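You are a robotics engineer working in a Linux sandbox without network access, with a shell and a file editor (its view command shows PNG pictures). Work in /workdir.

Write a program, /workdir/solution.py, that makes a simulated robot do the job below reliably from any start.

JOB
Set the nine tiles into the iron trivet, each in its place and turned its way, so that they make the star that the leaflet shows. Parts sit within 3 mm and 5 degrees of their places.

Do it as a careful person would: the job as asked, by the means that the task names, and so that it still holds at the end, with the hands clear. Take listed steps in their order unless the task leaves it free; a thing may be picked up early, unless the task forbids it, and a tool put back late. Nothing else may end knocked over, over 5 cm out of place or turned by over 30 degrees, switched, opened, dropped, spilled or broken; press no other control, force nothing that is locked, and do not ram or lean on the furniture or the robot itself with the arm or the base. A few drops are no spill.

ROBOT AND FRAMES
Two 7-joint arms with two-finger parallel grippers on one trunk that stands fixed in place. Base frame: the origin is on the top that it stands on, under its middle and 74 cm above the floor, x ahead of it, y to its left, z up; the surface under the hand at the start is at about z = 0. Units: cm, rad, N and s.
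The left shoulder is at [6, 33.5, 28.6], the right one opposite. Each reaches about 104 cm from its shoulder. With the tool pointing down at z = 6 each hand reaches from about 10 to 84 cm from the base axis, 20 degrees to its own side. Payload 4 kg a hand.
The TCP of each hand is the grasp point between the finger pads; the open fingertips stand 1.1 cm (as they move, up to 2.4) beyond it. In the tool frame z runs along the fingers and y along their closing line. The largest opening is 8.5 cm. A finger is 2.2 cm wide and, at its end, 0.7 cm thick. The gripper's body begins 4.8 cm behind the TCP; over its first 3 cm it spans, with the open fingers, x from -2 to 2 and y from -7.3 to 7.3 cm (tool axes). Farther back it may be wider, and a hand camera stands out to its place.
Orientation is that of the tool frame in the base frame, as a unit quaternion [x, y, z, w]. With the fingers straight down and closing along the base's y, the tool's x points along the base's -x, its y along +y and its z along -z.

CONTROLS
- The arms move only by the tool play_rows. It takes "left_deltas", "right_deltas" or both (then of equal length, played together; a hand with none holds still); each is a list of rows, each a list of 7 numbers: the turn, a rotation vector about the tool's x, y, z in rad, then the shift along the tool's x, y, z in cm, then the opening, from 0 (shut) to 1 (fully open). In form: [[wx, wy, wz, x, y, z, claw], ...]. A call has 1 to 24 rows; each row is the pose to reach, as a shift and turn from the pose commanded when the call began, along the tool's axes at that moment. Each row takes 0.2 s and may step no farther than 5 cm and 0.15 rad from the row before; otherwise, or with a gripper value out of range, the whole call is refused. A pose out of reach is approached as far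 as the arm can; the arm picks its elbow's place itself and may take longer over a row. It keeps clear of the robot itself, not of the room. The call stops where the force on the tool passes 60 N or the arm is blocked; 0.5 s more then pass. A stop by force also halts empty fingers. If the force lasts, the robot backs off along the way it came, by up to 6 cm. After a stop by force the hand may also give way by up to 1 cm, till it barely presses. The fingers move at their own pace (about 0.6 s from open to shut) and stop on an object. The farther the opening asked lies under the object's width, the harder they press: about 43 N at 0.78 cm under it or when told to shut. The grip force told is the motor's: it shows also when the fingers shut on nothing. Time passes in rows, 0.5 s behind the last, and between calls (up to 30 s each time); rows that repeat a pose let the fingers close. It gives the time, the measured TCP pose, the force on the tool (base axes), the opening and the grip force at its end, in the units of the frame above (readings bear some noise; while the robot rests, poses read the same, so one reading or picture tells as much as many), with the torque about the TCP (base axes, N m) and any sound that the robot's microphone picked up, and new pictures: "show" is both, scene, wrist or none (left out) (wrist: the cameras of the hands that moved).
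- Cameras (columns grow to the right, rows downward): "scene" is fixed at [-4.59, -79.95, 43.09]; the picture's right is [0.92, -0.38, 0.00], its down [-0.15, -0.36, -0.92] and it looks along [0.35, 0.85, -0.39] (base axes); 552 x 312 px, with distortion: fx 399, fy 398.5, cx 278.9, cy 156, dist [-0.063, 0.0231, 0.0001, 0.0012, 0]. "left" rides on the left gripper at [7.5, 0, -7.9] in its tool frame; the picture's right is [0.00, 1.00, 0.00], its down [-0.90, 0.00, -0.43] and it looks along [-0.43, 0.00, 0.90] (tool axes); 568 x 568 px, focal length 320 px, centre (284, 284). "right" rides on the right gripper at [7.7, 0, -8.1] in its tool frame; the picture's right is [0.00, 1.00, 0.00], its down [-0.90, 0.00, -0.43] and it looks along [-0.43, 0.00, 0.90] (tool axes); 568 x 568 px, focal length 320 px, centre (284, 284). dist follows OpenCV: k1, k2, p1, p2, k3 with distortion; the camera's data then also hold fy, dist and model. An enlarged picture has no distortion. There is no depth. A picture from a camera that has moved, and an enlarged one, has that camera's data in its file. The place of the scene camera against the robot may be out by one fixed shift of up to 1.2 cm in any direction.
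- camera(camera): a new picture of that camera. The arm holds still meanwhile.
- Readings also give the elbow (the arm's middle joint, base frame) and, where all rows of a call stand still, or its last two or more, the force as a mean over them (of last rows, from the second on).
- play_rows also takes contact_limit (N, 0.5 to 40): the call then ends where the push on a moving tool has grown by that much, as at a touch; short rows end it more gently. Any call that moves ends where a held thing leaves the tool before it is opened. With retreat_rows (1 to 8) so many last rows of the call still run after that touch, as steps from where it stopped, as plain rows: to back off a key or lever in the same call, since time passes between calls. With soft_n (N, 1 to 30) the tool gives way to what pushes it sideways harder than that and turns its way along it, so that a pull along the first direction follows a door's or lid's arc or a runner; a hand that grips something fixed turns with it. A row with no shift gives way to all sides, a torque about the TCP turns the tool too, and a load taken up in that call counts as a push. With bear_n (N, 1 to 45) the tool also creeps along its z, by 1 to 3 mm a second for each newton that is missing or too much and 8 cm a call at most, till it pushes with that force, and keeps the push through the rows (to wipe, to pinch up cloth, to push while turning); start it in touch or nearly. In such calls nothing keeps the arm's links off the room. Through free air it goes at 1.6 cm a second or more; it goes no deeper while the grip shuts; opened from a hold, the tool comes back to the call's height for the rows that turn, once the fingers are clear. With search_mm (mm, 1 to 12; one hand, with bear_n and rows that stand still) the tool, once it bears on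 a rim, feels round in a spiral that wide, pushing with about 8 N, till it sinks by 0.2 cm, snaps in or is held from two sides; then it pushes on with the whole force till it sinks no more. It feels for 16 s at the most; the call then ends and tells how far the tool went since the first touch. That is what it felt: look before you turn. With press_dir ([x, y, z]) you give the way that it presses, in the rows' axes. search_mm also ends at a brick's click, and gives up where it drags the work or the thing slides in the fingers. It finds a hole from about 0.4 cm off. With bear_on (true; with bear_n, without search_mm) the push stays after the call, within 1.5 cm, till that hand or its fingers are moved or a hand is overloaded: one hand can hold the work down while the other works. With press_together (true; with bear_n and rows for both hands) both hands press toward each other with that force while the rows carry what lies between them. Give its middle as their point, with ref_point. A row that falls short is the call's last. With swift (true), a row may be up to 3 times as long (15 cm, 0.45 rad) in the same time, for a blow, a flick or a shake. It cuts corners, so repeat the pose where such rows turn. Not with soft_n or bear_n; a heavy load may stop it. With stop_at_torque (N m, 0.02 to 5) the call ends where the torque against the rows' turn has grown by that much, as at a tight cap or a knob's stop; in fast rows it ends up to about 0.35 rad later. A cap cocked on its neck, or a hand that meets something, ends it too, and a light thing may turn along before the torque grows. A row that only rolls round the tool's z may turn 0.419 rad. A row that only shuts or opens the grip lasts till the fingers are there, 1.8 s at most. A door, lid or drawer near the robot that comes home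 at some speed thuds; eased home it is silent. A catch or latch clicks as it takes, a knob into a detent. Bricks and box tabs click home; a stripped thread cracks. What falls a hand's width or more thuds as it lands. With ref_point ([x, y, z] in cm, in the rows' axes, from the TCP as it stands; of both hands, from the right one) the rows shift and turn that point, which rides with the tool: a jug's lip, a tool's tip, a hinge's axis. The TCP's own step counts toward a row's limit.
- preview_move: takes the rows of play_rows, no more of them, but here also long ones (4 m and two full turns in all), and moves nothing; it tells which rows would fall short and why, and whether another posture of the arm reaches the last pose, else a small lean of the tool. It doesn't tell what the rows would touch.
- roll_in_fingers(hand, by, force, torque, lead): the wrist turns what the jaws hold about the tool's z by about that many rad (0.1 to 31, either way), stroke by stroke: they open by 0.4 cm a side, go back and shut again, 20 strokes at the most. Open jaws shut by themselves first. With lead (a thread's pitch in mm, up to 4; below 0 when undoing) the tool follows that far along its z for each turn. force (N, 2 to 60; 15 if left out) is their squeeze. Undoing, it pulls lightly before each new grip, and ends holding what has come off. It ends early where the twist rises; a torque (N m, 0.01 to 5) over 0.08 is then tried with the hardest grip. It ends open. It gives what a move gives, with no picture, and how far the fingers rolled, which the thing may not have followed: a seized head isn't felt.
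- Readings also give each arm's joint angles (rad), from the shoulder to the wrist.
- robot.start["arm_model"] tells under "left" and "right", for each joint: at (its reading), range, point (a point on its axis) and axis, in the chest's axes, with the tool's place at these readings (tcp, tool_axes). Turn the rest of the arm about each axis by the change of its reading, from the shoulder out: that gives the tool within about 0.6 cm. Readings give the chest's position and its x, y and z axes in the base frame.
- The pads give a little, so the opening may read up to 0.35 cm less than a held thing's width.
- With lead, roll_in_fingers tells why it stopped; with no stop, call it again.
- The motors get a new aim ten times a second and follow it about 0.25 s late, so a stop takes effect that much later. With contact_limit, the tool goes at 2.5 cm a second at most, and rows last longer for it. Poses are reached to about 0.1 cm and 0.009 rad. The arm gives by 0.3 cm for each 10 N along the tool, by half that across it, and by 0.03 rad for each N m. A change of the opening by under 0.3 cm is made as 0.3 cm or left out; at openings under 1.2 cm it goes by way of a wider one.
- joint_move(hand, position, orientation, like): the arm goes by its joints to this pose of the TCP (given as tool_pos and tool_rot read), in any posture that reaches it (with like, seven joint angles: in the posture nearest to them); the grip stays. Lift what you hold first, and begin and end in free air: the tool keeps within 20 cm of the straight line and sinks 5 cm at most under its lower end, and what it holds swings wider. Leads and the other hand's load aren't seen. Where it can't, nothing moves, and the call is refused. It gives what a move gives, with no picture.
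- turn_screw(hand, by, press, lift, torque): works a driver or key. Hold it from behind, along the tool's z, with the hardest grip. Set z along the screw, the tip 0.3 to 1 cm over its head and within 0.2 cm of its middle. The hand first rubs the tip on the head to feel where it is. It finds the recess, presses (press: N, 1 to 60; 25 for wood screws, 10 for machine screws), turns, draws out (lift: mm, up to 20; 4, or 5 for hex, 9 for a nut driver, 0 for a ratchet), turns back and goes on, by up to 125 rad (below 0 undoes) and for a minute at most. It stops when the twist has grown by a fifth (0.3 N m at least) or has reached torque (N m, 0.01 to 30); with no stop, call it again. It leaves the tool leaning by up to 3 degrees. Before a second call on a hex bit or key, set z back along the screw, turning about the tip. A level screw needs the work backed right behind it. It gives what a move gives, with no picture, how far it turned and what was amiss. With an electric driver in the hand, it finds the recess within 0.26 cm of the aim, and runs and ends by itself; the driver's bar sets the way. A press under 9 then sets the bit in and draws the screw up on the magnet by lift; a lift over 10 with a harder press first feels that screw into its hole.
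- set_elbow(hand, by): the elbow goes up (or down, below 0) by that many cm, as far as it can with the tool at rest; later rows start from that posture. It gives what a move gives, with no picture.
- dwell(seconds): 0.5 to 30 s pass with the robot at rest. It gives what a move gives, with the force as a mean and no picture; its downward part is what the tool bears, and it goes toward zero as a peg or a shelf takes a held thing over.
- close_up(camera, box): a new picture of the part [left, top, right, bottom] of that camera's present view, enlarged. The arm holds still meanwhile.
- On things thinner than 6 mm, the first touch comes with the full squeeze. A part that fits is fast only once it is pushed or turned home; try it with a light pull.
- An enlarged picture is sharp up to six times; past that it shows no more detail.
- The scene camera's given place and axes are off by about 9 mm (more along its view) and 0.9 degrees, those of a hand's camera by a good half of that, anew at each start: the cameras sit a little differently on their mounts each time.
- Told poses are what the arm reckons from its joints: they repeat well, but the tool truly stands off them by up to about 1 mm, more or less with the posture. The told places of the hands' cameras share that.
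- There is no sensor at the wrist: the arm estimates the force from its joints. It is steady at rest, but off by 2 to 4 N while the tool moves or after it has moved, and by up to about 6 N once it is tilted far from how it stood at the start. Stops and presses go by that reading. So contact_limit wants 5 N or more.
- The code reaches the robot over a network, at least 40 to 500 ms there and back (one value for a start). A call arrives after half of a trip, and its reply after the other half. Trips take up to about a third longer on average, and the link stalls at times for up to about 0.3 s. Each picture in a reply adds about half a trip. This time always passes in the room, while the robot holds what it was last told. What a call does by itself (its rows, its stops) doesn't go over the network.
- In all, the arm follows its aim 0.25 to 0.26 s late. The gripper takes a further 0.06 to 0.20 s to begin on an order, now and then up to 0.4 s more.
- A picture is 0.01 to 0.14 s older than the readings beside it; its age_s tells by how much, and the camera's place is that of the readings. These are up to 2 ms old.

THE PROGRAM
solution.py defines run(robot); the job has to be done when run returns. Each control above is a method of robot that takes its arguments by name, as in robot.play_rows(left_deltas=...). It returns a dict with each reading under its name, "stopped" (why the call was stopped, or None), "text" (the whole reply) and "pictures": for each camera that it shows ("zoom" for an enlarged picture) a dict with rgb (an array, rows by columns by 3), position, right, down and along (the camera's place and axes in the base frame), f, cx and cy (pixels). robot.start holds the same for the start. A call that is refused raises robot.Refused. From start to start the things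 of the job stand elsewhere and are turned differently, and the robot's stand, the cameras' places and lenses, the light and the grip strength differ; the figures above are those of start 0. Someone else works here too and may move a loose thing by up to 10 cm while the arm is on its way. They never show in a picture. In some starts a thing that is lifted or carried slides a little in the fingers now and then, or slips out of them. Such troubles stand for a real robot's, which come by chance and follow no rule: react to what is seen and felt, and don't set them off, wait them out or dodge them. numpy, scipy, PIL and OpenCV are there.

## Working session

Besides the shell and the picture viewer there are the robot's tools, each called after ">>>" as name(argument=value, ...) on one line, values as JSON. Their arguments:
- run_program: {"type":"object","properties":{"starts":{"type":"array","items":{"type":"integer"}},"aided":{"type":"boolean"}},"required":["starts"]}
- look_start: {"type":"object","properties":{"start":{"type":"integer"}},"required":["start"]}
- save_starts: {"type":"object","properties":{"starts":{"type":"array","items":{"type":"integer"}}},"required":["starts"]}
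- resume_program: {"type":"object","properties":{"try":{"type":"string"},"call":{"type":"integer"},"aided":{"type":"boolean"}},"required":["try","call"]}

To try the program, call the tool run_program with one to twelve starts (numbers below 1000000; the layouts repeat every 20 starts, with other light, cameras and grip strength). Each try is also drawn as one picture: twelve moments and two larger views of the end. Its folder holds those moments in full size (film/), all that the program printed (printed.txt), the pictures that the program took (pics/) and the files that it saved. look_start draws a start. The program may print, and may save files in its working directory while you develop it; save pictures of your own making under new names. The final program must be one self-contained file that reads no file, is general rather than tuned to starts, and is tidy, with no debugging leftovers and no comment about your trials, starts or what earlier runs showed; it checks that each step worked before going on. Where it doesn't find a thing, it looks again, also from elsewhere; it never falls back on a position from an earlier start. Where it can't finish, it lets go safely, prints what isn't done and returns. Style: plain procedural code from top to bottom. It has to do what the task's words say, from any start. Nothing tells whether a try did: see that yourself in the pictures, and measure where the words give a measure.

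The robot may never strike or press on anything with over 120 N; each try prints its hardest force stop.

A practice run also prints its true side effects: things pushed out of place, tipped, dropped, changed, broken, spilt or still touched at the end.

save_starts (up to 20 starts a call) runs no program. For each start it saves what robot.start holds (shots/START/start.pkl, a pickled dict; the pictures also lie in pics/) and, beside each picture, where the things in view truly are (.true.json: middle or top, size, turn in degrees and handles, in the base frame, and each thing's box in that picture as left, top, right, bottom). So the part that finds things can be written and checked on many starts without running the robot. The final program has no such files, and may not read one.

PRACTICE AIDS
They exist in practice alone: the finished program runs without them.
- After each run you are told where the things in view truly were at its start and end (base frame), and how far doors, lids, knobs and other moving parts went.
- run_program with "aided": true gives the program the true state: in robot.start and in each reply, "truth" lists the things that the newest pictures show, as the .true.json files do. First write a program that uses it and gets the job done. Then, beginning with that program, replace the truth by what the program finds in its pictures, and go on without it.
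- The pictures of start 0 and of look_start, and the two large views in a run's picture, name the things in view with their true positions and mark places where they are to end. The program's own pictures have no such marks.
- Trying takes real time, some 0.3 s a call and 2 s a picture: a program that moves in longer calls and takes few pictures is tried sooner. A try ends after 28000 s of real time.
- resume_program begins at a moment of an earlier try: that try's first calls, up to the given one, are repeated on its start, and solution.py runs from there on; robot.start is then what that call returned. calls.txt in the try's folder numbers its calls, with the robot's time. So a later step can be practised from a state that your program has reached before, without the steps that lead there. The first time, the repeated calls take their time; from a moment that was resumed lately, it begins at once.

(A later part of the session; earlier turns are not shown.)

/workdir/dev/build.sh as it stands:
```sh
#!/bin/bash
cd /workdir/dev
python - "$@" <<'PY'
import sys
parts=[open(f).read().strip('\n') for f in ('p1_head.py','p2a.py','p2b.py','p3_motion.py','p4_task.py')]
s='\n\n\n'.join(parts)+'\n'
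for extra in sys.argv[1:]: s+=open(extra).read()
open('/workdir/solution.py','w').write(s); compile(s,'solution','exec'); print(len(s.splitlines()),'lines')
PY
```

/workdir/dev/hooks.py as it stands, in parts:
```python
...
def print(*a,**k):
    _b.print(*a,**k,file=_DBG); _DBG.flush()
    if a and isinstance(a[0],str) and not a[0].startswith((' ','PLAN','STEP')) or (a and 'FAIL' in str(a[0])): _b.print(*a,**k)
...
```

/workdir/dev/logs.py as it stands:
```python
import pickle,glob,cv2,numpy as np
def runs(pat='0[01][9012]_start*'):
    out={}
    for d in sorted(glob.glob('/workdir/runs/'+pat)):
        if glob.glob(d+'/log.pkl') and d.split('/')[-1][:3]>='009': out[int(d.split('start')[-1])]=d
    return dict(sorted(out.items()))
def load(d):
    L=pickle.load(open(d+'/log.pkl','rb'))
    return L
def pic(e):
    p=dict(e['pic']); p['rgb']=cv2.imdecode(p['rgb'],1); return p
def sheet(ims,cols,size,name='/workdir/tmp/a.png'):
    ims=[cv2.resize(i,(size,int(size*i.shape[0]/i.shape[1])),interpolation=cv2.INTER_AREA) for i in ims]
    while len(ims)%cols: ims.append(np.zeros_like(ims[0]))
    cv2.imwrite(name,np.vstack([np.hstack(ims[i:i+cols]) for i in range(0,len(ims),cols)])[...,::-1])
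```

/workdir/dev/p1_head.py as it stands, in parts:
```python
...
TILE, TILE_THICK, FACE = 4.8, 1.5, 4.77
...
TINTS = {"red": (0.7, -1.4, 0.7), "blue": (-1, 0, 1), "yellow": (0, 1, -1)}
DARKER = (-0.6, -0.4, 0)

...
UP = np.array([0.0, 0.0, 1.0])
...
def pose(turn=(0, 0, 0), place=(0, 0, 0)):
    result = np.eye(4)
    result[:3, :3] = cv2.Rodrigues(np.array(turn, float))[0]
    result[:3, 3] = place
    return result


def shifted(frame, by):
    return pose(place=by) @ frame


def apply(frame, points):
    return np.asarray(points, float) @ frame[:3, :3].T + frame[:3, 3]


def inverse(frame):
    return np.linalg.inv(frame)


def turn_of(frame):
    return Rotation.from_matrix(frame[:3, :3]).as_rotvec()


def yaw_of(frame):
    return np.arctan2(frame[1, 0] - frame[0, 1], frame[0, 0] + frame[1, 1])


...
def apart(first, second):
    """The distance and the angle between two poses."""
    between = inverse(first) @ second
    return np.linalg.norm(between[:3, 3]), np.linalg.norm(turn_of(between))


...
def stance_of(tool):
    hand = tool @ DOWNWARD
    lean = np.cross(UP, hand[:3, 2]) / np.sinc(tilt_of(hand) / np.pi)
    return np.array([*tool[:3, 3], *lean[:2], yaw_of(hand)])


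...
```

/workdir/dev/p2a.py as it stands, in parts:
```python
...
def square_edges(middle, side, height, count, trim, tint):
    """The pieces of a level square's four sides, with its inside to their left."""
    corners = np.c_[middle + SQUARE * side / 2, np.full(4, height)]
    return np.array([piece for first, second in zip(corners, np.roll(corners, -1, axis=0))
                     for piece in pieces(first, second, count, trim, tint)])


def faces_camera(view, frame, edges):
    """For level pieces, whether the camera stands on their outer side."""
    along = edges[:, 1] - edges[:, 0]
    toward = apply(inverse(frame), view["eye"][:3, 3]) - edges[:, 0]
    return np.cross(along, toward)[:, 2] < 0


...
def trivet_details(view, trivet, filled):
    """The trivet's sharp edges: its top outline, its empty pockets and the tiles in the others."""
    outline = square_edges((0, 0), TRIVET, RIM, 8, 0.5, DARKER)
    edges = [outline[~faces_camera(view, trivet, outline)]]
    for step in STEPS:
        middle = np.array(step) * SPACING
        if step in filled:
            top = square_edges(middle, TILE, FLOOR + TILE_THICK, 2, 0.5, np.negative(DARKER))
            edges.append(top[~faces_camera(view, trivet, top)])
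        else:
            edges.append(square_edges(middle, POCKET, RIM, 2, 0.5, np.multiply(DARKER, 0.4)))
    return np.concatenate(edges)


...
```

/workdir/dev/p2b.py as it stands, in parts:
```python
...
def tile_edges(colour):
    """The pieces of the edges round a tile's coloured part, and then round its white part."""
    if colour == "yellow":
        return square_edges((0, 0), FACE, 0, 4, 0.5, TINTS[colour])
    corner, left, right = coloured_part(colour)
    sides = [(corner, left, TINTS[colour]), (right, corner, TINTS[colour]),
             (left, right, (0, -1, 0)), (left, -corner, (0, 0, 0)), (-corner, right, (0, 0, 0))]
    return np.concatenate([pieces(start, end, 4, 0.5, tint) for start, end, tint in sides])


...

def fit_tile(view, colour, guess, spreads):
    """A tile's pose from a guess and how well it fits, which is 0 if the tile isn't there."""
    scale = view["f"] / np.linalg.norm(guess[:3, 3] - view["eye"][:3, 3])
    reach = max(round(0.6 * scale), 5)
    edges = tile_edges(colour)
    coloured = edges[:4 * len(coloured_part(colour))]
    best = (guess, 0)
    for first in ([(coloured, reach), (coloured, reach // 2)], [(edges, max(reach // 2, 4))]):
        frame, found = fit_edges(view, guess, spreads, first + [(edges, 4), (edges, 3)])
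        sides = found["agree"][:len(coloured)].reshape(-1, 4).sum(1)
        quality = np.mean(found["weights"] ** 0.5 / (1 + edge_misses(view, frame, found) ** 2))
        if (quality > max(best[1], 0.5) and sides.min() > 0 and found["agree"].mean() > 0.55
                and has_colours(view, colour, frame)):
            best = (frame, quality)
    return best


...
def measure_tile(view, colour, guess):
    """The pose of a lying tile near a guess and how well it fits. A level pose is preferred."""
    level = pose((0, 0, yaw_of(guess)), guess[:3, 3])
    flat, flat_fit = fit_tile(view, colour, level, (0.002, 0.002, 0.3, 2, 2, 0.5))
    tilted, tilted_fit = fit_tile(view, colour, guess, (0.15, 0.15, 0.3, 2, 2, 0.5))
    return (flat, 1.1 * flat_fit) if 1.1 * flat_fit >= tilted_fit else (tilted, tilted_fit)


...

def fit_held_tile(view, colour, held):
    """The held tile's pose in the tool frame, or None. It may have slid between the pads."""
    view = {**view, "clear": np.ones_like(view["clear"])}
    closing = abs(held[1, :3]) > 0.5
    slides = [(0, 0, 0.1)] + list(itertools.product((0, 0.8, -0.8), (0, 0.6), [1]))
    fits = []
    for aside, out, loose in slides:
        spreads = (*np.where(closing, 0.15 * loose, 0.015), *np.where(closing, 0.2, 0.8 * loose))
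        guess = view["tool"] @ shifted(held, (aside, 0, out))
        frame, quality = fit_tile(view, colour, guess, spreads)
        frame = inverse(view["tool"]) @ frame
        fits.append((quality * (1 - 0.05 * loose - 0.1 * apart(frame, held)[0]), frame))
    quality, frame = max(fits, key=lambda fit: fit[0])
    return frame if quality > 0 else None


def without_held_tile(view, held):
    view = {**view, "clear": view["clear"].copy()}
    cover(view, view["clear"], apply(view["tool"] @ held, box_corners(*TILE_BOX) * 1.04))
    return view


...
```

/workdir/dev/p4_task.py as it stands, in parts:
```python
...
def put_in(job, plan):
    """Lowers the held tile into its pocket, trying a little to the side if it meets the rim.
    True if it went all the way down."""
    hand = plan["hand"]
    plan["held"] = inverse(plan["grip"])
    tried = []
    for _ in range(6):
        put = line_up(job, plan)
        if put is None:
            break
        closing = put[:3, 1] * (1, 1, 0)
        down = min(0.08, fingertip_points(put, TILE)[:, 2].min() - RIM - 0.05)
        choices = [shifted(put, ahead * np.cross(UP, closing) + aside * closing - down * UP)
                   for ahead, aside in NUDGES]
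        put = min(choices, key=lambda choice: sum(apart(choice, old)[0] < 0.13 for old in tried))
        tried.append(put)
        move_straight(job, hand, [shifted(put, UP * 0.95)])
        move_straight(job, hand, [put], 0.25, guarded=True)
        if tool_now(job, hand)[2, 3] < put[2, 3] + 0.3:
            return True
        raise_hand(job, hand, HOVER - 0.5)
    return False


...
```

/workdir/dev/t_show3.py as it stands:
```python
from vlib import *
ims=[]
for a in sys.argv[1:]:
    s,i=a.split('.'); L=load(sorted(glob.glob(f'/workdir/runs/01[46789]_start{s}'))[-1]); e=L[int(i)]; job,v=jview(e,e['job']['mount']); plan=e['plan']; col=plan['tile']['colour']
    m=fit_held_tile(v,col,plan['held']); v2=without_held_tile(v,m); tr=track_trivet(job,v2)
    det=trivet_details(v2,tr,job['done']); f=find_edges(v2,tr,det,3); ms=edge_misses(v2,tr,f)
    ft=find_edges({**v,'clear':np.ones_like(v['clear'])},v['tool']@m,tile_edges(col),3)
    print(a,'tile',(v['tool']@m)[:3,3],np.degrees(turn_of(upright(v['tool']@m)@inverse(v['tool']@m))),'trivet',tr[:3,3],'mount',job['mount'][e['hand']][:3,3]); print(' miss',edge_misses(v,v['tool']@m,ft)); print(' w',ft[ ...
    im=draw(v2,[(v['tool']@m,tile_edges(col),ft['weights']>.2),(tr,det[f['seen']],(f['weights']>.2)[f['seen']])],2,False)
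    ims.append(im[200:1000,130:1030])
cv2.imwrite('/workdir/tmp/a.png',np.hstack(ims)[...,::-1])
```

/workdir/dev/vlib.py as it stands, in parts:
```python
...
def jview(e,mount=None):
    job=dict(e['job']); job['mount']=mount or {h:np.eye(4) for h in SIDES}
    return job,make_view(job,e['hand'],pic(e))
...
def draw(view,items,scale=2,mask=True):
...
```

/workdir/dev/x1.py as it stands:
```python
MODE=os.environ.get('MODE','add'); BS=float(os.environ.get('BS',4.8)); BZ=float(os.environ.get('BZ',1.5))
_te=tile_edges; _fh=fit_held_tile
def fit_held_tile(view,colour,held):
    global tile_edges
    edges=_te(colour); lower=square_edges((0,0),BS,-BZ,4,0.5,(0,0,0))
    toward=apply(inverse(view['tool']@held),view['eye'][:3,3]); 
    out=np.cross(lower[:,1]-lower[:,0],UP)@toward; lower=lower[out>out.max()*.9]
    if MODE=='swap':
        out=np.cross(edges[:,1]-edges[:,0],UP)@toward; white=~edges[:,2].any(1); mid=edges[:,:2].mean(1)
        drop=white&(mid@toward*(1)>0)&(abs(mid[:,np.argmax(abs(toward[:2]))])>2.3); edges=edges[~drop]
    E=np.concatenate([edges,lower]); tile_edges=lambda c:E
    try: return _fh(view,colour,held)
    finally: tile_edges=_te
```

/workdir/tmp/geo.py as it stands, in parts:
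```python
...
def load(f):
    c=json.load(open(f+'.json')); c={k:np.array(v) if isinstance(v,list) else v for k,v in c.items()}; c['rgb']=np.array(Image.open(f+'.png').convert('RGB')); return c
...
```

```bash
cd /workdir/dev; sed -i "s/if MODE=='swap':/if MODE in ('swap','drop','swapw'):/; s/    E=np.concatenate(\[edges,lower\]);/    if MODE=='drop' or (MODE=='swapw' and not drop.any()): lower=lower[:0]\n    if os.environ.get('TINT'): lower[:,2]=(.6,.4,0)\n    E=np.concatenate([edges,lower]);/" x1.py
r(){ echo "== $*"; env "$@" X="exec(open('x1.py').read())" python t_rel3.py; }
(r MODE=drop; r MODE=swap BS=4.7 BZ=1.42 TINT=1;  r MODE=add BS=4.7 BZ=1.42 TINT=1) > ../tmp/o1 & (r MODE=swap BS=4.7 BZ=1.42;  r MODE=swapw BS=4.7 BZ=1.42 TINT=1; r MODE=swap BS=4.8 BZ=1.4 TINT=1) > ../tmp/o2; wait; cat ../tmp/o1 ../tmp/o2
```

```text
== MODE=drop
all          216 mean [ 0.025  0.014 -0.008  0.04   0.007  0.365] sd [0.068 0.057 0.053 0.062 0.049 0.383] max [0.284 0.142] 13
lean<-.15    17 mean [0.019 0.007 0.02  0.021 0.006 0.193] sd [0.083 0.055 0.056 0.073 0.068 0.336] max [0.179 0.14 ] 1
white near   100 mean [ 0.052  0.003 -0.024  0.063  0.002  0.363] sd [0.073 0.056 0.057 0.068 0.047 0.344] max [0.284 0.14 ] 12
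colour near  93 mean [0.003 0.028 0.007 0.02  0.015 0.374] sd [0.056 0.056 0.046 0.047 0.045 0.397] max [0.154 0.13 ] 1
yellow       23 mean [-0.004  0.001  0.001  0.017 -0.004  0.339] sd [0.039 0.046 0.046 0.054 0.064 0.474] max [0.124 0.142] 0
== MODE=swap BS=4.7 BZ=1.42 TINT=1
all          216 mean [-0.029  0.016  0.036 -0.014  0.009  0.247] sd [0.069 0.061 0.107 0.061 0.056 0.367] max [0.527 0.347] 4
lean<-.15    17 mean [-0.035  0.005  0.039 -0.034  0.004  0.192] sd [0.05  0.056 0.047 0.057 0.068 0.374] max [0.133 0.155] 1
white near   100 mean [-0.03   0.008  0.045 -0.019  0.006  0.232] sd [0.086 0.066 0.15  0.075 0.061 0.363] max [0.527 0.347] 3
colour near  93 mean [-0.029  0.029  0.032 -0.012  0.016  0.27 ] sd [0.05  0.057 0.041 0.044 0.046 0.352] max [0.14  0.132] 0
yellow       23 mean [-0.023  0.     0.017 -0.002 -0.005  0.216] sd [0.039 0.045 0.036 0.045 0.064 0.429] max [0.095 0.151] 1
== MODE=add BS=4.7 BZ=1.42 TINT=1
all          216 mean [-0.024  0.015  0.027 -0.009  0.008  0.325] sd [0.059 0.057 0.055 0.051 0.051 0.394] max [0.174 0.169] 2
lean<-.15    17 mean [-0.019  0.009  0.031 -0.017  0.008  0.453] sd [0.055 0.056 0.052 0.06  0.069 0.413] max [0.133 0.149] 0
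white near   100 mean [-0.02   0.005  0.024 -0.008  0.004  0.401] sd [0.068 0.058 0.068 0.058 0.05  0.407] max [0.174 0.169] 1
colour near  93 mean [-0.029  0.029  0.032 -0.012  0.016  0.27 ] sd [0.05  0.057 0.041 0.044 0.046 0.352] max [0.14  0.132] 0
yellow       23 mean [-0.023  0.     0.017 -0.002 -0.005  0.216] sd [0.039 0.045 0.036 0.045 0.064 0.429] max [0.095 0.151] 1
== MODE=swap BS=4.7 BZ=1.42
all          216 mean [-0.029  0.016  0.036 -0.014  0.009  0.246] sd [0.069 0.061 0.107 0.061 0.056 0.367] max [0.527 0.347] 4
lean<-.15    17 mean [-0.035  0.005  0.039 -0.033  0.005  0.193] sd [0.05  0.056 0.047 0.057 0.069 0.373] max [0.133 0.155] 1
white near   100 mean [-0.03   0.008  0.045 -0.019  0.006  0.23 ] sd [0.086 0.066 0.15  0.075 0.061 0.364] max [0.527 0.347] 3
colour near  93 mean [-0.029  0.029  0.032 -0.012  0.016  0.269] sd [0.05  0.057 0.041 0.044 0.046 0.353] max [0.14  0.132] 0
yellow       23 mean [-0.023  0.     0.017 -0.002 -0.005  0.219] sd [0.039 0.045 0.036 0.045 0.064 0.423] max [0.095 0.151] 1
== MODE=swapw BS=4.7 BZ=1.42 TINT=1
all          216 mean [-0.013  0.016  0.024  0.002  0.009  0.305] sd [0.072 0.061 0.109 0.065 0.055 0.397] max [0.527 0.347] 4
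lean<-.15    17 mean [-0.034  0.003  0.039 -0.032  0.003  0.204] sd [0.058 0.054 0.055 0.062 0.067 0.367] max [0.112 0.155] 1
white near   100 mean [-0.03   0.008  0.045 -0.019  0.006  0.232] sd [0.086 0.066 0.15  0.075 0.061 0.363] max [0.527 0.347] 3
colour near  93 mean [0.003 0.028 0.007 0.02  0.015 0.374] sd [0.056 0.056 0.046 0.047 0.045 0.397] max [0.154 0.13 ] 1
yellow       23 mean [-0.004  0.001  0.001  0.017 -0.004  0.339] sd [0.039 0.046 0.046 0.054 0.064 0.474] max [0.124 0.142] 0
== MODE=swap BS=4.8 BZ=1.4 TINT=1
all          216 mean [0.009 0.015 0.004 0.024 0.008 0.312] sd [0.058 0.058 0.056 0.051 0.051 0.383] max [0.171 0.179] 3
lean<-.15    17 mean [-0.004  0.009  0.025 -0.002  0.008  0.209] sd [0.056 0.059 0.047 0.065 0.071 0.374] max [0.134 0.149] 0
white near   100 mean [0.012 0.005 0.008 0.023 0.003 0.25 ] sd [0.065 0.058 0.068 0.055 0.05  0.31 ] max [0.162 0.179] 2
colour near  93 mean [0.005 0.029 0.006 0.022 0.015 0.344] sd [0.052 0.057 0.042 0.045 0.046 0.384] max [0.171 0.129] 1
yellow       23 mean [ 0.017  0.002 -0.018  0.038 -0.003  0.455] sd [0.045 0.046 0.048 0.052 0.065 0.567] max [0.13  0.148] 0
```

```bash
cd /workdir/dev && python - <<'EOF'
s=open('p2b.py').read()
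s=s.replace('''def fit_tile(view, colour, guess, spreads):
    """A tile's pose from a guess and how well it fits, which is 0 if the tile isn't there."""''','''def fit_tile(view, colour, guess, spreads, more_edges=()):
    """A tile's pose from a guess and how well it fits, which is 0 if the tile isn't there."""''')
s=s.replace('''    edges = tile_edges(colour)
    coloured =''','''    edges = np.array([*tile_edges(colour), *more_edges])
    coloured =''')
s=s.replace('''    closing = abs(held[1, :3]) > 0.5
''','''    lower = square_edges((0, 0), TILE - 0.1, 0.08 - TILE_THICK, 4, 0.5, LIGHTER)    # rounded off
    lower = lower[faces_camera(view, view["tool"] @ held, lower)]
    closing = abs(held[1, :3]) > 0.5
''')
s=s.replace("frame, quality = fit_tile(view, colour, guess, spreads)\n        frame = inverse","frame, quality = fit_tile(view, colour, guess, spreads, lower)\n        frame = inverse")
open('p2b.py','w').write(s)
s=open('p2a.py').read()
s=s.replace("np.negative(DARKER)","LIGHTER")
open('p2a.py','w').write(s)
s=open('p1_head.py').read()
s=s.replace("DARKER = (-0.6, -0.4, 0)","DARKER, LIGHTER = (-0.6, -0.4, 0), (0.6, 0.4, 0)")
open('p1_head.py','w').write(s)
s=open('p4_task.py').read()
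s=s.replace("ahead * np.cross(UP, closing)","ahead * np.cross(closing, UP)")
open('p4_task.py','w').write(s)
EOF
python t_rel3.py & (cat t_held.py; python t_held.py | tail -20); wait; python t_show3.py 22.19 35.37 35.19 | grep tile
```

```text
from vlib import *
np.random.seed(0)
import time
M=pickle.load(open('../tmp/mounts.pkl','rb'))
EH=[];ET=[];ER=[];bad=[];ES=[];n=0;ns=0
for s,d in runs().items():
    L=load(d); T=true_trivet(L)
    for i,e in enumerate(L):
        if e['tag'][0]=='line_up':
            job,v=jview(e,M[s]); plan=e['plan']; col=plan['tile']['colour']; held=inverse(plan['grip']); n+=1
            job['trivet']=squared_to(T,job['trivet'])@pose((0,0,np.random.randn()*.006),(*np.random.randn(2)*.1,0))
            TT=[t for t in true_tiles(e['truth']) if t['colour']==col and np.linalg.norm(t['centre']-(v['tool']@held)[:3,3])<2.5]
            m=fit_held_tile(v,col,held)
            if m is None: print('no held',s,i,col,len(TT)); bad.append((v,[(v['tool']@held,tile_edges(col),None)],f'H{s}.{i}'))
            elif TT:
                f=v['tool']@m; t=TT[0]; c=apply(f,(0,0,-.75))
                err=np.r_[v['tool'][:3,:3].T@(c-t['centre']),np.degrees(wrap(yaw_of(f)-yaw_of(t['pose']),np.pi/2)),np.degrees(tilt_of(f))-t['tilt']]; EH.append(np.r_[err,'yrb'.index(col[0])])
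                if abs(err[:3]).max()>.25 or abs(err[3:]).max()>3: print('held off',s,i,col,err); bad.append((v,[(f,tile_edges(col),None)],f'h{s}.{i}'))
            v2=without_held_tile(v,held if m is None else m); tr=track_trivet(job,v2)
            if tr is None: print('no trivet',s,i); bad.append((v2,[(job['trivet'],trivet_details(v2,job['trivet'],job['done']),None)],f'T{s}.{i}'))
            else:
                Tt=squared_to(T,tr); p=(*np.array(e['step'])*SPACING,RIM)
                err=np.r_[v['tool'][:3,:3].T@(apply(tr,p)-apply(Tt,p)),np.degrees(wrap(yaw_of(tr)-yaw_of(Tt)))]; ET.append(err)
                if abs(err[:2]).max()>.2: print('trivet off',s,i,err); bad.append((v2,[(tr,trivet_details(v2,tr,job['done']),None)],f't{s}.{i}'))
                if m is not None and TT: ER.append(EH[-1][:4]-err)
        if e['tag'][0]=='put_in':
            job,v=jview(e,M[s]); step=e['step']; col=job['star'][step][0]; ns+=1
            job['trivet']=squared_to(T,job['trivet']); g=seat(job,step)
            true=any(t['colour']==col and np.linalg.norm(t['centre'][:2]-g[:2,3])<.3 and t['centre'][2]<2 and t['tilt']<2 for t in true_tiles(e['truth']))
            r=is_seated(job,v,step)
            frame,q=measure_tile(v,col,g); off=inverse(g)@frame
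            if true: ES.append(np.r_[off[:3,3],np.degrees(turn_of(off)),q,'yrb'.index(col[0])])
            if r!=true: print('seat',s,i,col,true,r,off[:3,3],np.degrees(turn_of(off)),q); bad.append((v,[(frame,tile_edges(col),None)],f'S{s}.{i}'))
print(n,ns)
for k,x in dict(held=EH,seat=ES).items():
    x=np.array(x)
    for c in range(3):
        y=x[x[:,-1]==c,:-1]; print(k,'yrb'[c],len(y),'mean',y.mean(0),'sd',y.std(0),'max',abs(y).max(0))
for k,x in dict(trivet=ET,rel=ER).items():
    y=np.array(x); print(k,len(y),'mean',y.mean(0),'sd',y.std(0),'max',abs(y).max(0))
ims=[]
for v,items,name in bad[:20]:
    im=draw(v,items,1); cv2.putText(im,name,(2,28),0,1,(0,160,0),2); ims.append(im)
if ims: sheet(ims,4,480)
all          216 mean [-0.024  0.015  0.027 -0.009  0.008  0.325] sd [0.059 0.057 0.055 0.051 0.051 0.394] max [0.174 0.169] 2
lean<-.15    17 mean [-0.019  0.009  0.031 -0.017  0.008  0.453] sd [0.055 0.056 0.052 0.06  0.069 0.413] max [0.133 0.149] 0
white near   100 mean [-0.02   0.005  0.024 -0.008  0.004  0.401] sd [0.068 0.058 0.068 0.058 0.05  0.407] max [0.174 0.169] 1
colour near  93 mean [-0.029  0.029  0.032 -0.012  0.016  0.27 ] sd [0.05  0.057 0.041 0.044 0.046 0.352] max [0.14  0.132] 0
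yellow       23 mean [-0.023  0.     0.017 -0.002 -0.005  0.216] sd [0.039 0.045 0.036 0.045 0.064 0.429] max [0.095 0.151] 1
seat 5 7 yellow False None [0. 0. 0.] [0. 0. 0.] 0.0
held off 9 17 red [ 0.22  0.12 -0.53  0.36 -0.49]
trivet off 10 25 [ 0.02  0.22  0.02 -0.26]
trivet off 10 28 [-0.21 -0.05  0.03 -0.25]
seat 12 16 red False None [0. 0. 0.] [0. 0. 0.] 0.0
seat 12 26 red False None [0. 0. 0.] [0. 0. 0.] 0.0
seat 12 34 red False None [0. 0. 0.] [0. 0. 0.] 0.0
seat 12 39 blue False None [0. 0. 0.] [0. 0. 0.] 0.0
seat 13 10 red False None [0. 0. 0.] [0. 0. 0.] 0.0
seat 15 7 yellow False None [-0. -0.  0.] [ 0.  0. -0.] 0.0
189 184
held y 20 mean [ 0.03  0.   -0.01  0.08  0.27] sd [0.04 0.04 0.03 0.21 0.43] max [0.1  0.11 0.08 0.53 0.95]
held r 88 mean [ 0.02  0.02 -0.03  0.04  0.31] sd [0.06 0.06 0.07 0.3  0.46] max [0.22 0.18 0.53 0.86 1.29]
held b 81 mean [ 0.02  0.02 -0.02  0.03  0.35] sd [0.06 0.06 0.05 0.31 0.31] max [0.23 0.17 0.11 0.93 1.02]
seat y 20 mean [ 0.01  0.01  0.04  0.   -0.    0.14  1.07] sd [0.06 0.05 0.05 0.   0.   0.21 0.02] max [0.12 0.11 0.14 0.01 0.01 0.58 1.09]
seat r 80 mean [ 0.   -0.01  0.06  0.    0.    0.17  1.05] sd [0.07 0.06 0.04 0.   0.   0.28 0.03] max [0.18 0.19 0.17 0.02 0.01 0.79 1.09]
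seat b 77 mean [-0.01 -0.02  0.02 -0.    0.    0.08  1.05] sd [0.06 0.06 0.06 0.   0.01 0.31 0.04] max [0.15 0.18 0.15 0.02 0.02 0.99 1.09]
trivet 189 mean [ 0.01  0.01 -0.    0.09] sd [0.06 0.05 0.04 0.26] max [0.21 0.22 0.1  0.84]
rel 189 mean [ 0.01  0.01 -0.03 -0.06] sd [0.05 0.05 0.06 0.36] max [0.18 0.17 0.52 1.26]
22.19 tile [19.91  0.01  4.43] [ 1.31 -0.06  0.  ] trivet [26.47 -0.02  0.01] mount [ 0.53 -0.27  0.82]
35.37 tile [21.98 -5.79  4.38] [ 1.13 -0.22  0.  ] trivet [28.64  1.02 -0.  ] mount [-0.04  0.04 -0.08]
35.19 tile [22.03  0.97  4.34] [ 0.97 -0.05 -0.  ] trivet [28.63  0.94  0.03] mount [-0.19  0.08 -0.24]
```

```bash
cd /workdir/dev && cat > t_one.py <<'EOF'
from vlib import *
M=pickle.load(open('../tmp/mounts.pkl','rb'))
L=load(runs()[9]); e=L[17]; job,v=jview(e,M[9]); plan=e['plan']; col='red'; held=inverse(plan['grip'])
_ft=fit_tile
def fit_tile(view,c,g,s,more=()):
    f,q=_ft(view,c,g,s,more); print(np.round(q,3),(inverse(v['tool'])@f-held)[:3,3],np.degrees(turn_of(inverse(v['tool'])@f@inverse(held)))); global E; E=np.array([*tile_edges(c),*more]); return f,q
m=fit_held_tile(v,col,held)
im=draw(v,[(v['tool']@m,E,None)],3,False); cv2.imwrite('../tmp/a.png',im[500:1400,400:1300,::-1])
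EOF
python t_one.py
```

```text
Traceback (most recent call last):
  File "/workdir/dev/t_one.py", line 8, in <module>
    im=draw(v,[(v['tool']@m,E,None)],3,False); cv2.imwrite('../tmp/a.png',im[500:1400,400:1300,::-1])
                            ^
NameError: name 'E' is not defined. Did you mean: 'e'?
```

View /workdir/tmp/a.png

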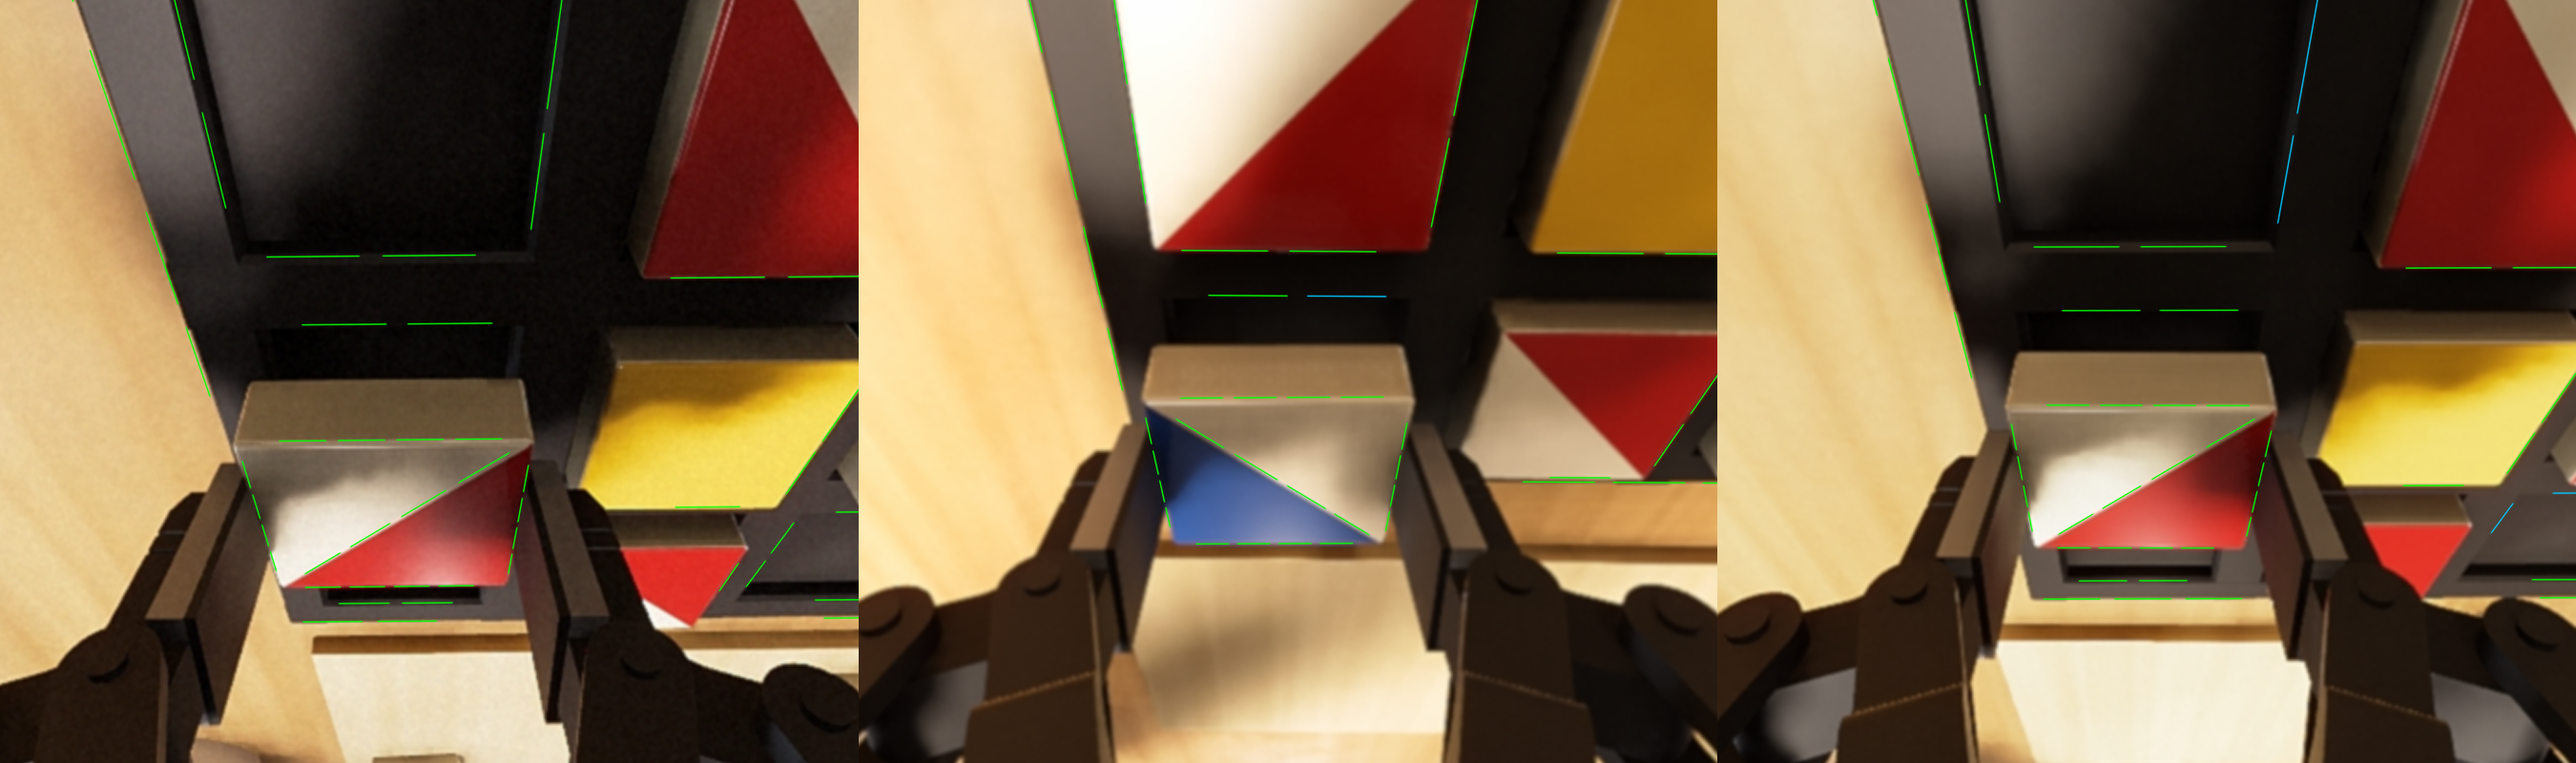

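```bash
cd /workdir/dev && sed -i 's/^m=fit_held_tile/import vlib; vlib.fit_tile=fit_tile\nm=fit_held_tile/' t_one.py && python t_one.py
```

```text
0.805 [0.18 0.1  0.12] [-0.06  0.56 -0.04]
0.823 [-0.03 -0.01  0.58] [-0.23  0.92 -0.04]
0.831 [-0.03 -0.01  0.59] [-0.2   0.83 -0.06]
0.834 [-0.03 -0.01  0.59] [-0.22  0.9  -0.06]
0.833 [-0.03 -0.01  0.59] [-0.21  0.86 -0.07]
0 [-0.8  0.   0. ] [0. 0. 0.]
0.82 [-0.03 -0.01  0.58] [-0.22  0.89 -0.05]
```

View /workdir/tmp/a.png

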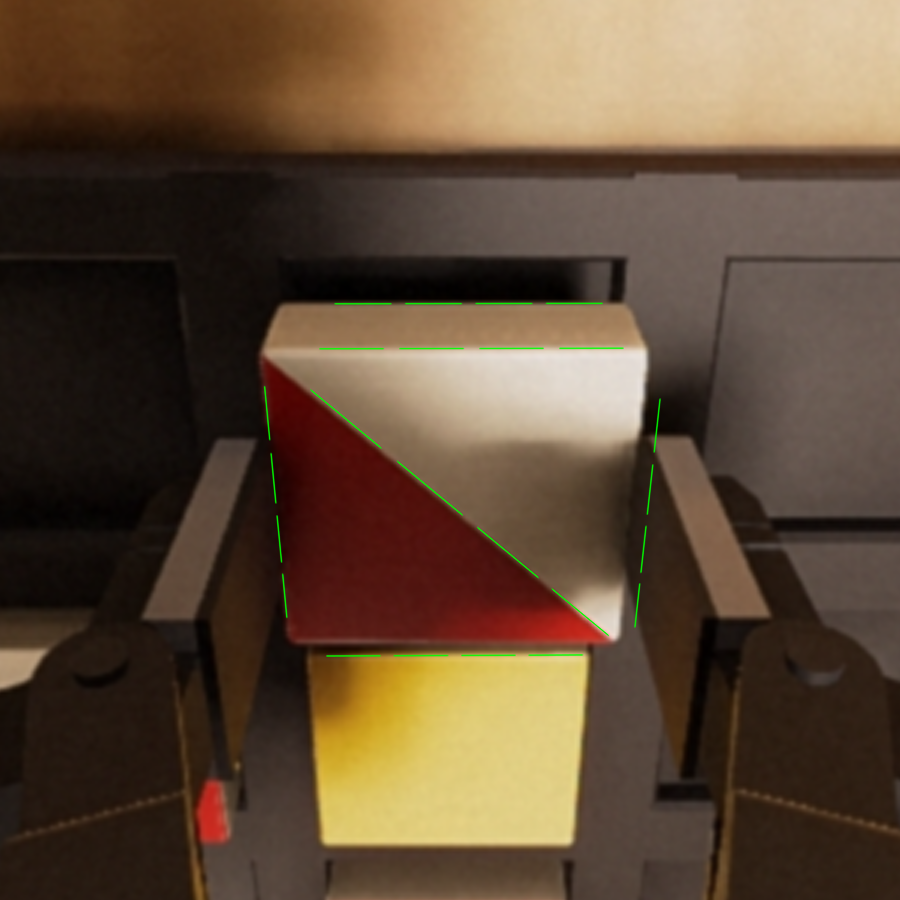

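```bash
cd /workdir/dev && cat > t_slip.py <<'EOF'
from vlib import *
import pickle,time
C=pickle.load(open('/workdir/tmp/held.pkl','rb')); rng=np.random.default_rng(0); np.set_printoptions(precision=3)
OUT=[]
import vlib
_ft=fit_tile
def ft(view,c,g,s,more=()):
    f,q=_ft(view,c,g,s,more); FITS.append((q,inverse(view['tool'])@f)); return f,q
vlib.fit_tile=ft
for c in C:
    e=c['e']; job,v=jview(e,c['M']); plan=e['plan']; col=plan['tile']['colour']; held=inverse(plan['grip'])
    h=pose((0,0,stance_of(v['tool'])[5]))[:3,:3].T
    for k in range(3):
        d=np.zeros(3) if k==0 else rng.uniform(0.15,0.7)*np.array([np.sin(a:=rng.uniform(-1.6,1.6)),0,np.cos(a)])
        prior=shifted(held,-d); FITS=[]; fit_held_tile(v,col,prior)
        OUT.append((k,c['s'],c['i'],[(q,apart(f,prior)[0],h@(apply(v['tool']@f,(0,0,-.75))-c['t']['centre'])) for q,f in FITS]))
for a,b in ((.05,.1),(.05,.05),(.03,.03),(.02,0),(0,0)):
    res={0:[],1:[]}
    for k,s,i,F in OUT:
        sc=[q*(1-a*(n>0)-b*d) for n,(q,d,_) in enumerate(F)]; n=np.argmax(sc); res[min(k,1)].append(F[n][2] if sc[n]>0 else np.full(3,9))
    print(a,b,*[f"| {k}: none {(x[:,0]==9).sum()} >.2 {(abs(x).max(1)>.2).sum()} >.3 {(abs(x).max(1)>.3).sum()} sd {x[abs(x).max(1)<.3].std(0)}" for k,x in ((k,np.array(x)) for k,x in res.items())])
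EOF
cat > x2.py <<'EOF'
_te=tile_edges
def tile_edges(colour):
    e=_te(colour); e[~e[:,2].any(1),2]=np.multiply(LIGHTER,float(os.environ.get('K',1))); return e
EOF
python t_slip.py > ../tmp/o1 & X="exec(open('x2.py').read())" python t_slip.py > ../tmp/o2; wait; cat ../tmp/o1; echo; cat ../tmp/o2;  X="exec(open('x2.py').read())" python t_rel3.py
```

```text
0.05 0.1 | 0: none 0 >.2 2 >.3 1 sd [0.057 0.057 0.043] | 1: none 0 >.2 25 >.3 11 sd [0.071 0.059 0.066]
0.05 0.05 | 0: none 0 >.2 2 >.3 1 sd [0.057 0.057 0.043] | 1: none 0 >.2 22 >.3 9 sd [0.069 0.059 0.064]
0.03 0.03 | 0: none 0 >.2 2 >.3 1 sd [0.058 0.057 0.044] | 1: none 0 >.2 12 >.3 6 sd [0.064 0.058 0.057]
0.02 0 | 0: none 0 >.2 2 >.3 1 sd [0.059 0.057 0.045] | 1: none 0 >.2 10 >.3 4 sd [0.064 0.058 0.056]
0 0 | 0: none 0 >.2 2 >.3 1 sd [0.06  0.058 0.047] | 1: none 0 >.2 7 >.3 3 sd [0.062 0.058 0.052]

0.05 0.1 | 0: none 0 >.2 1 >.3 0 sd [0.056 0.058 0.044] | 1: none 0 >.2 15 >.3 1 sd [0.069 0.059 0.064]
0.05 0.05 | 0: none 0 >.2 1 >.3 0 sd [0.056 0.058 0.044] | 1: none 0 >.2 13 >.3 0 sd [0.069 0.059 0.063]
0.03 0.03 | 0: none 0 >.2 1 >.3 0 sd [0.057 0.058 0.045] | 1: none 0 >.2 8 >.3 0 sd [0.065 0.059 0.057]
0.02 0 | 0: none 0 >.2 1 >.3 0 sd [0.057 0.058 0.046] | 1: none 0 >.2 5 >.3 0 sd [0.064 0.059 0.056]
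0 0 | 0: none 0 >.2 1 >.3 0 sd [0.059 0.058 0.048] | 1: none 0 >.2 3 >.3 0 sd [0.061 0.058 0.052]
all          216 mean [-0.027  0.014  0.027 -0.012  0.007  0.304] sd [0.056 0.058 0.044 0.05  0.05  0.4  ] max [0.14  0.155] 2
lean<-.15    17 mean [-0.023  0.008  0.027 -0.021  0.007  0.324] sd [0.047 0.059 0.045 0.066 0.071 0.475] max [0.131 0.155] 1
white near   100 mean [-0.024  0.004  0.022 -0.013  0.002  0.33 ] sd [0.062 0.057 0.044 0.053 0.047 0.416] max [0.135 0.155] 1
colour near  93 mean [-0.031  0.029  0.036 -0.014  0.016  0.297] sd [0.052 0.059 0.043 0.048 0.048 0.371] max [0.14  0.145] 0
yellow       23 mean [-0.023  0.     0.017 -0.002 -0.005  0.216] sd [0.039 0.045 0.036 0.045 0.064 0.429] max [0.095 0.151] 1
```

```bash
cd /workdir/dev && python - <<'EOF'
s=open('p2b.py').read()
s=s.replace('''def tile_edges(colour):
''','''def tile_edges(colour, white_tint=(0, 0, 0)):
''')
s=s.replace("(left, -corner, (0, 0, 0)), (-corner, right, (0, 0, 0))]","(left, -corner, white_tint), (-corner, right, white_tint)]")
s=s.replace("def fit_tile(view, colour, guess, spreads, more_edges=()):","def fit_tile(view, colour, edges, guess, spreads):")
s=s.replace('''    edges = np.array([*tile_edges(colour), *more_edges])
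''','')
s=s.replace('''    level = pose((0, 0, yaw_of(guess)), guess[:3, 3])
    flat, flat_fit = fit_tile(view, colour, level, (0.002, 0.002, 0.3, 2, 2, 0.5))
    tilted, tilted_fit = fit_tile(view, colour, guess, (0.15, 0.15, 0.3, 2, 2, 0.5))''','''    level, edges = pose((0, 0, yaw_of(guess)), guess[:3, 3]), tile_edges(colour)
    flat, flat_fit = fit_tile(view, colour, edges, level, (0.002, 0.002, 0.3, 2, 2, 0.5))
    tilted, tilted_fit = fit_tile(view, colour, edges, guess, (0.15, 0.15, 0.3, 2, 2, 0.5))''')
old=s[s.index('def fit_held_tile'):s.index('def without_held_tile')]
new='''def fit_held_tile(view, colour, held):
    """The held tile's pose in the tool frame, or None. It may have slid between the pads."""
    view = {**view, "clear": np.ones_like(view["clear"])}
    rounded_base = square_edges((0, 0), TILE - 0.1, 0.08 - TILE_THICK, 4, 0.5, LIGHTER)
    edges = np.concatenate([tile_edges(colour, LIGHTER),
                            rounded_base[faces_camera(view, view["tool"] @ held, rounded_base)]])
    closing = abs(held[1, :3]) > 0.5
    slides = [(0, 0, 0.1)] + list(itertools.product((0, 0.8, -0.8), (0, 0.6), [1]))
    fits = []
    for aside, out, loose in slides:
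        spreads = (*np.where(closing, 0.15 * loose, 0.015), *np.where(closing, 0.2, 0.8 * loose))
        guess = view["tool"] @ shifted(held, (aside, 0, out))
        frame, quality = fit_tile(view, colour, edges, guess, spreads)
        fits.append((quality * (1 - 0.02 * loose), frame))
    quality, frame = max(fits, key=lambda fit: fit[0])
    return inverse(view["tool"]) @ frame if quality > 0 else None


'''
s=s.replace(old,new)
open('p2b.py','w').write(s)
EOF
grep -n "fit_tile(" *.py | grep -v "^t_\|^x"; python t_rel3.py & python t_held.py | tail -12; wait; python t_show3.py 22.19 35.37 35.19 | grep tile; ./build.sh hooks.py
```

```text
p2b.py:57:def fit_tile(view, colour, edges, guess, spreads):
p2b.py:97:    flat, flat_fit = fit_tile(view, colour, edges, level, (0.002, 0.002, 0.3, 2, 2, 0.5))
p2b.py:98:    tilted, tilted_fit = fit_tile(view, colour, edges, guess, (0.15, 0.15, 0.3, 2, 2, 0.5))
p2b.py:139:        frame, quality = fit_tile(view, colour, edges, guess, spreads)
all          216 mean [-0.029  0.014  0.029 -0.014  0.007  0.328] sd [0.057 0.058 0.046 0.051 0.05  0.419] max [0.141 0.155] 2
lean<-.15    17 mean [-0.022  0.007  0.025 -0.02   0.006  0.414] sd [0.048 0.058 0.047 0.064 0.07  0.53 ] max [0.141 0.155] 1
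white near   100 mean [-0.025  0.004  0.024 -0.014  0.002  0.36 ] sd [0.063 0.057 0.047 0.054 0.047 0.432] max [0.141 0.155] 1
colour near  93 mean [-0.034  0.029  0.038 -0.017  0.016  0.318] sd [0.052 0.059 0.045 0.048 0.047 0.394] max [0.14  0.145] 0
yellow       23 mean [-0.021  0.001  0.015 -0.001 -0.005  0.231] sd [0.041 0.045 0.041 0.047 0.064 0.439] max [0.095 0.151] 1
seat 12 39 blue False None [0. 0. 0.] [0. 0. 0.] 0.0
seat 13 10 red False None [0. 0. 0.] [0. 0. 0.] 0.0
seat 15 7 yellow False None [-0. -0.  0.] [ 0.  0. -0.] 0.0
189 184
held y 20 mean [ 0.02  0.   -0.01  0.09  0.29] sd [0.04 0.04 0.04 0.22 0.43] max [0.11 0.11 0.08 0.53 0.95]
held r 88 mean [ 0.03  0.01 -0.04  0.05  0.26] sd [0.06 0.06 0.04 0.3  0.48] max [0.14 0.18 0.17 0.85 1.29]
held b 81 mean [ 0.03  0.02 -0.03  0.02  0.4 ] sd [0.06 0.06 0.05 0.31 0.33] max [0.23 0.18 0.16 0.95 1.15]
seat y 20 mean [ 0.01  0.01  0.04  0.   -0.    0.14  1.07] sd [0.06 0.05 0.05 0.   0.   0.21 0.02] max [0.12 0.11 0.14 0.01 0.01 0.58 1.09]
seat r 80 mean [ 0.   -0.01  0.06  0.    0.    0.17  1.05] sd [0.07 0.06 0.04 0.   0.   0.28 0.03] max [0.18 0.19 0.17 0.02 0.01 0.79 1.09]
seat b 77 mean [-0.01 -0.02  0.02 -0.    0.    0.08  1.05] sd [0.06 0.06 0.06 0.   0.01 0.31 0.04] max [0.15 0.18 0.15 0.02 0.02 0.99 1.09]
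trivet 189 mean [ 0.01  0.01 -0.    0.09] sd [0.06 0.05 0.04 0.26] max [0.21 0.22 0.1  0.84]
rel 189 mean [ 0.01  0.01 -0.03 -0.05] sd [0.05 0.05 0.05 0.35] max [0.13 0.17 0.18 1.26]
22.19 tile [19.91  0.02  4.44] [ 1.15 -0.04 -0.  ] trivet [26.47 -0.02  0.01] mount [ 0.53 -0.27  0.82]
35.37 tile [21.98 -5.79  4.38] [ 1.22 -0.15 -0.  ] trivet [28.64  1.02 -0.  ] mount [-0.04  0.04 -0.08]
35.19 tile [22.04  0.94  4.31] [1.01 0.03 0.  ] trivet [28.63  0.94  0.03] mount [-0.19  0.08 -0.24]
1375 lines
```

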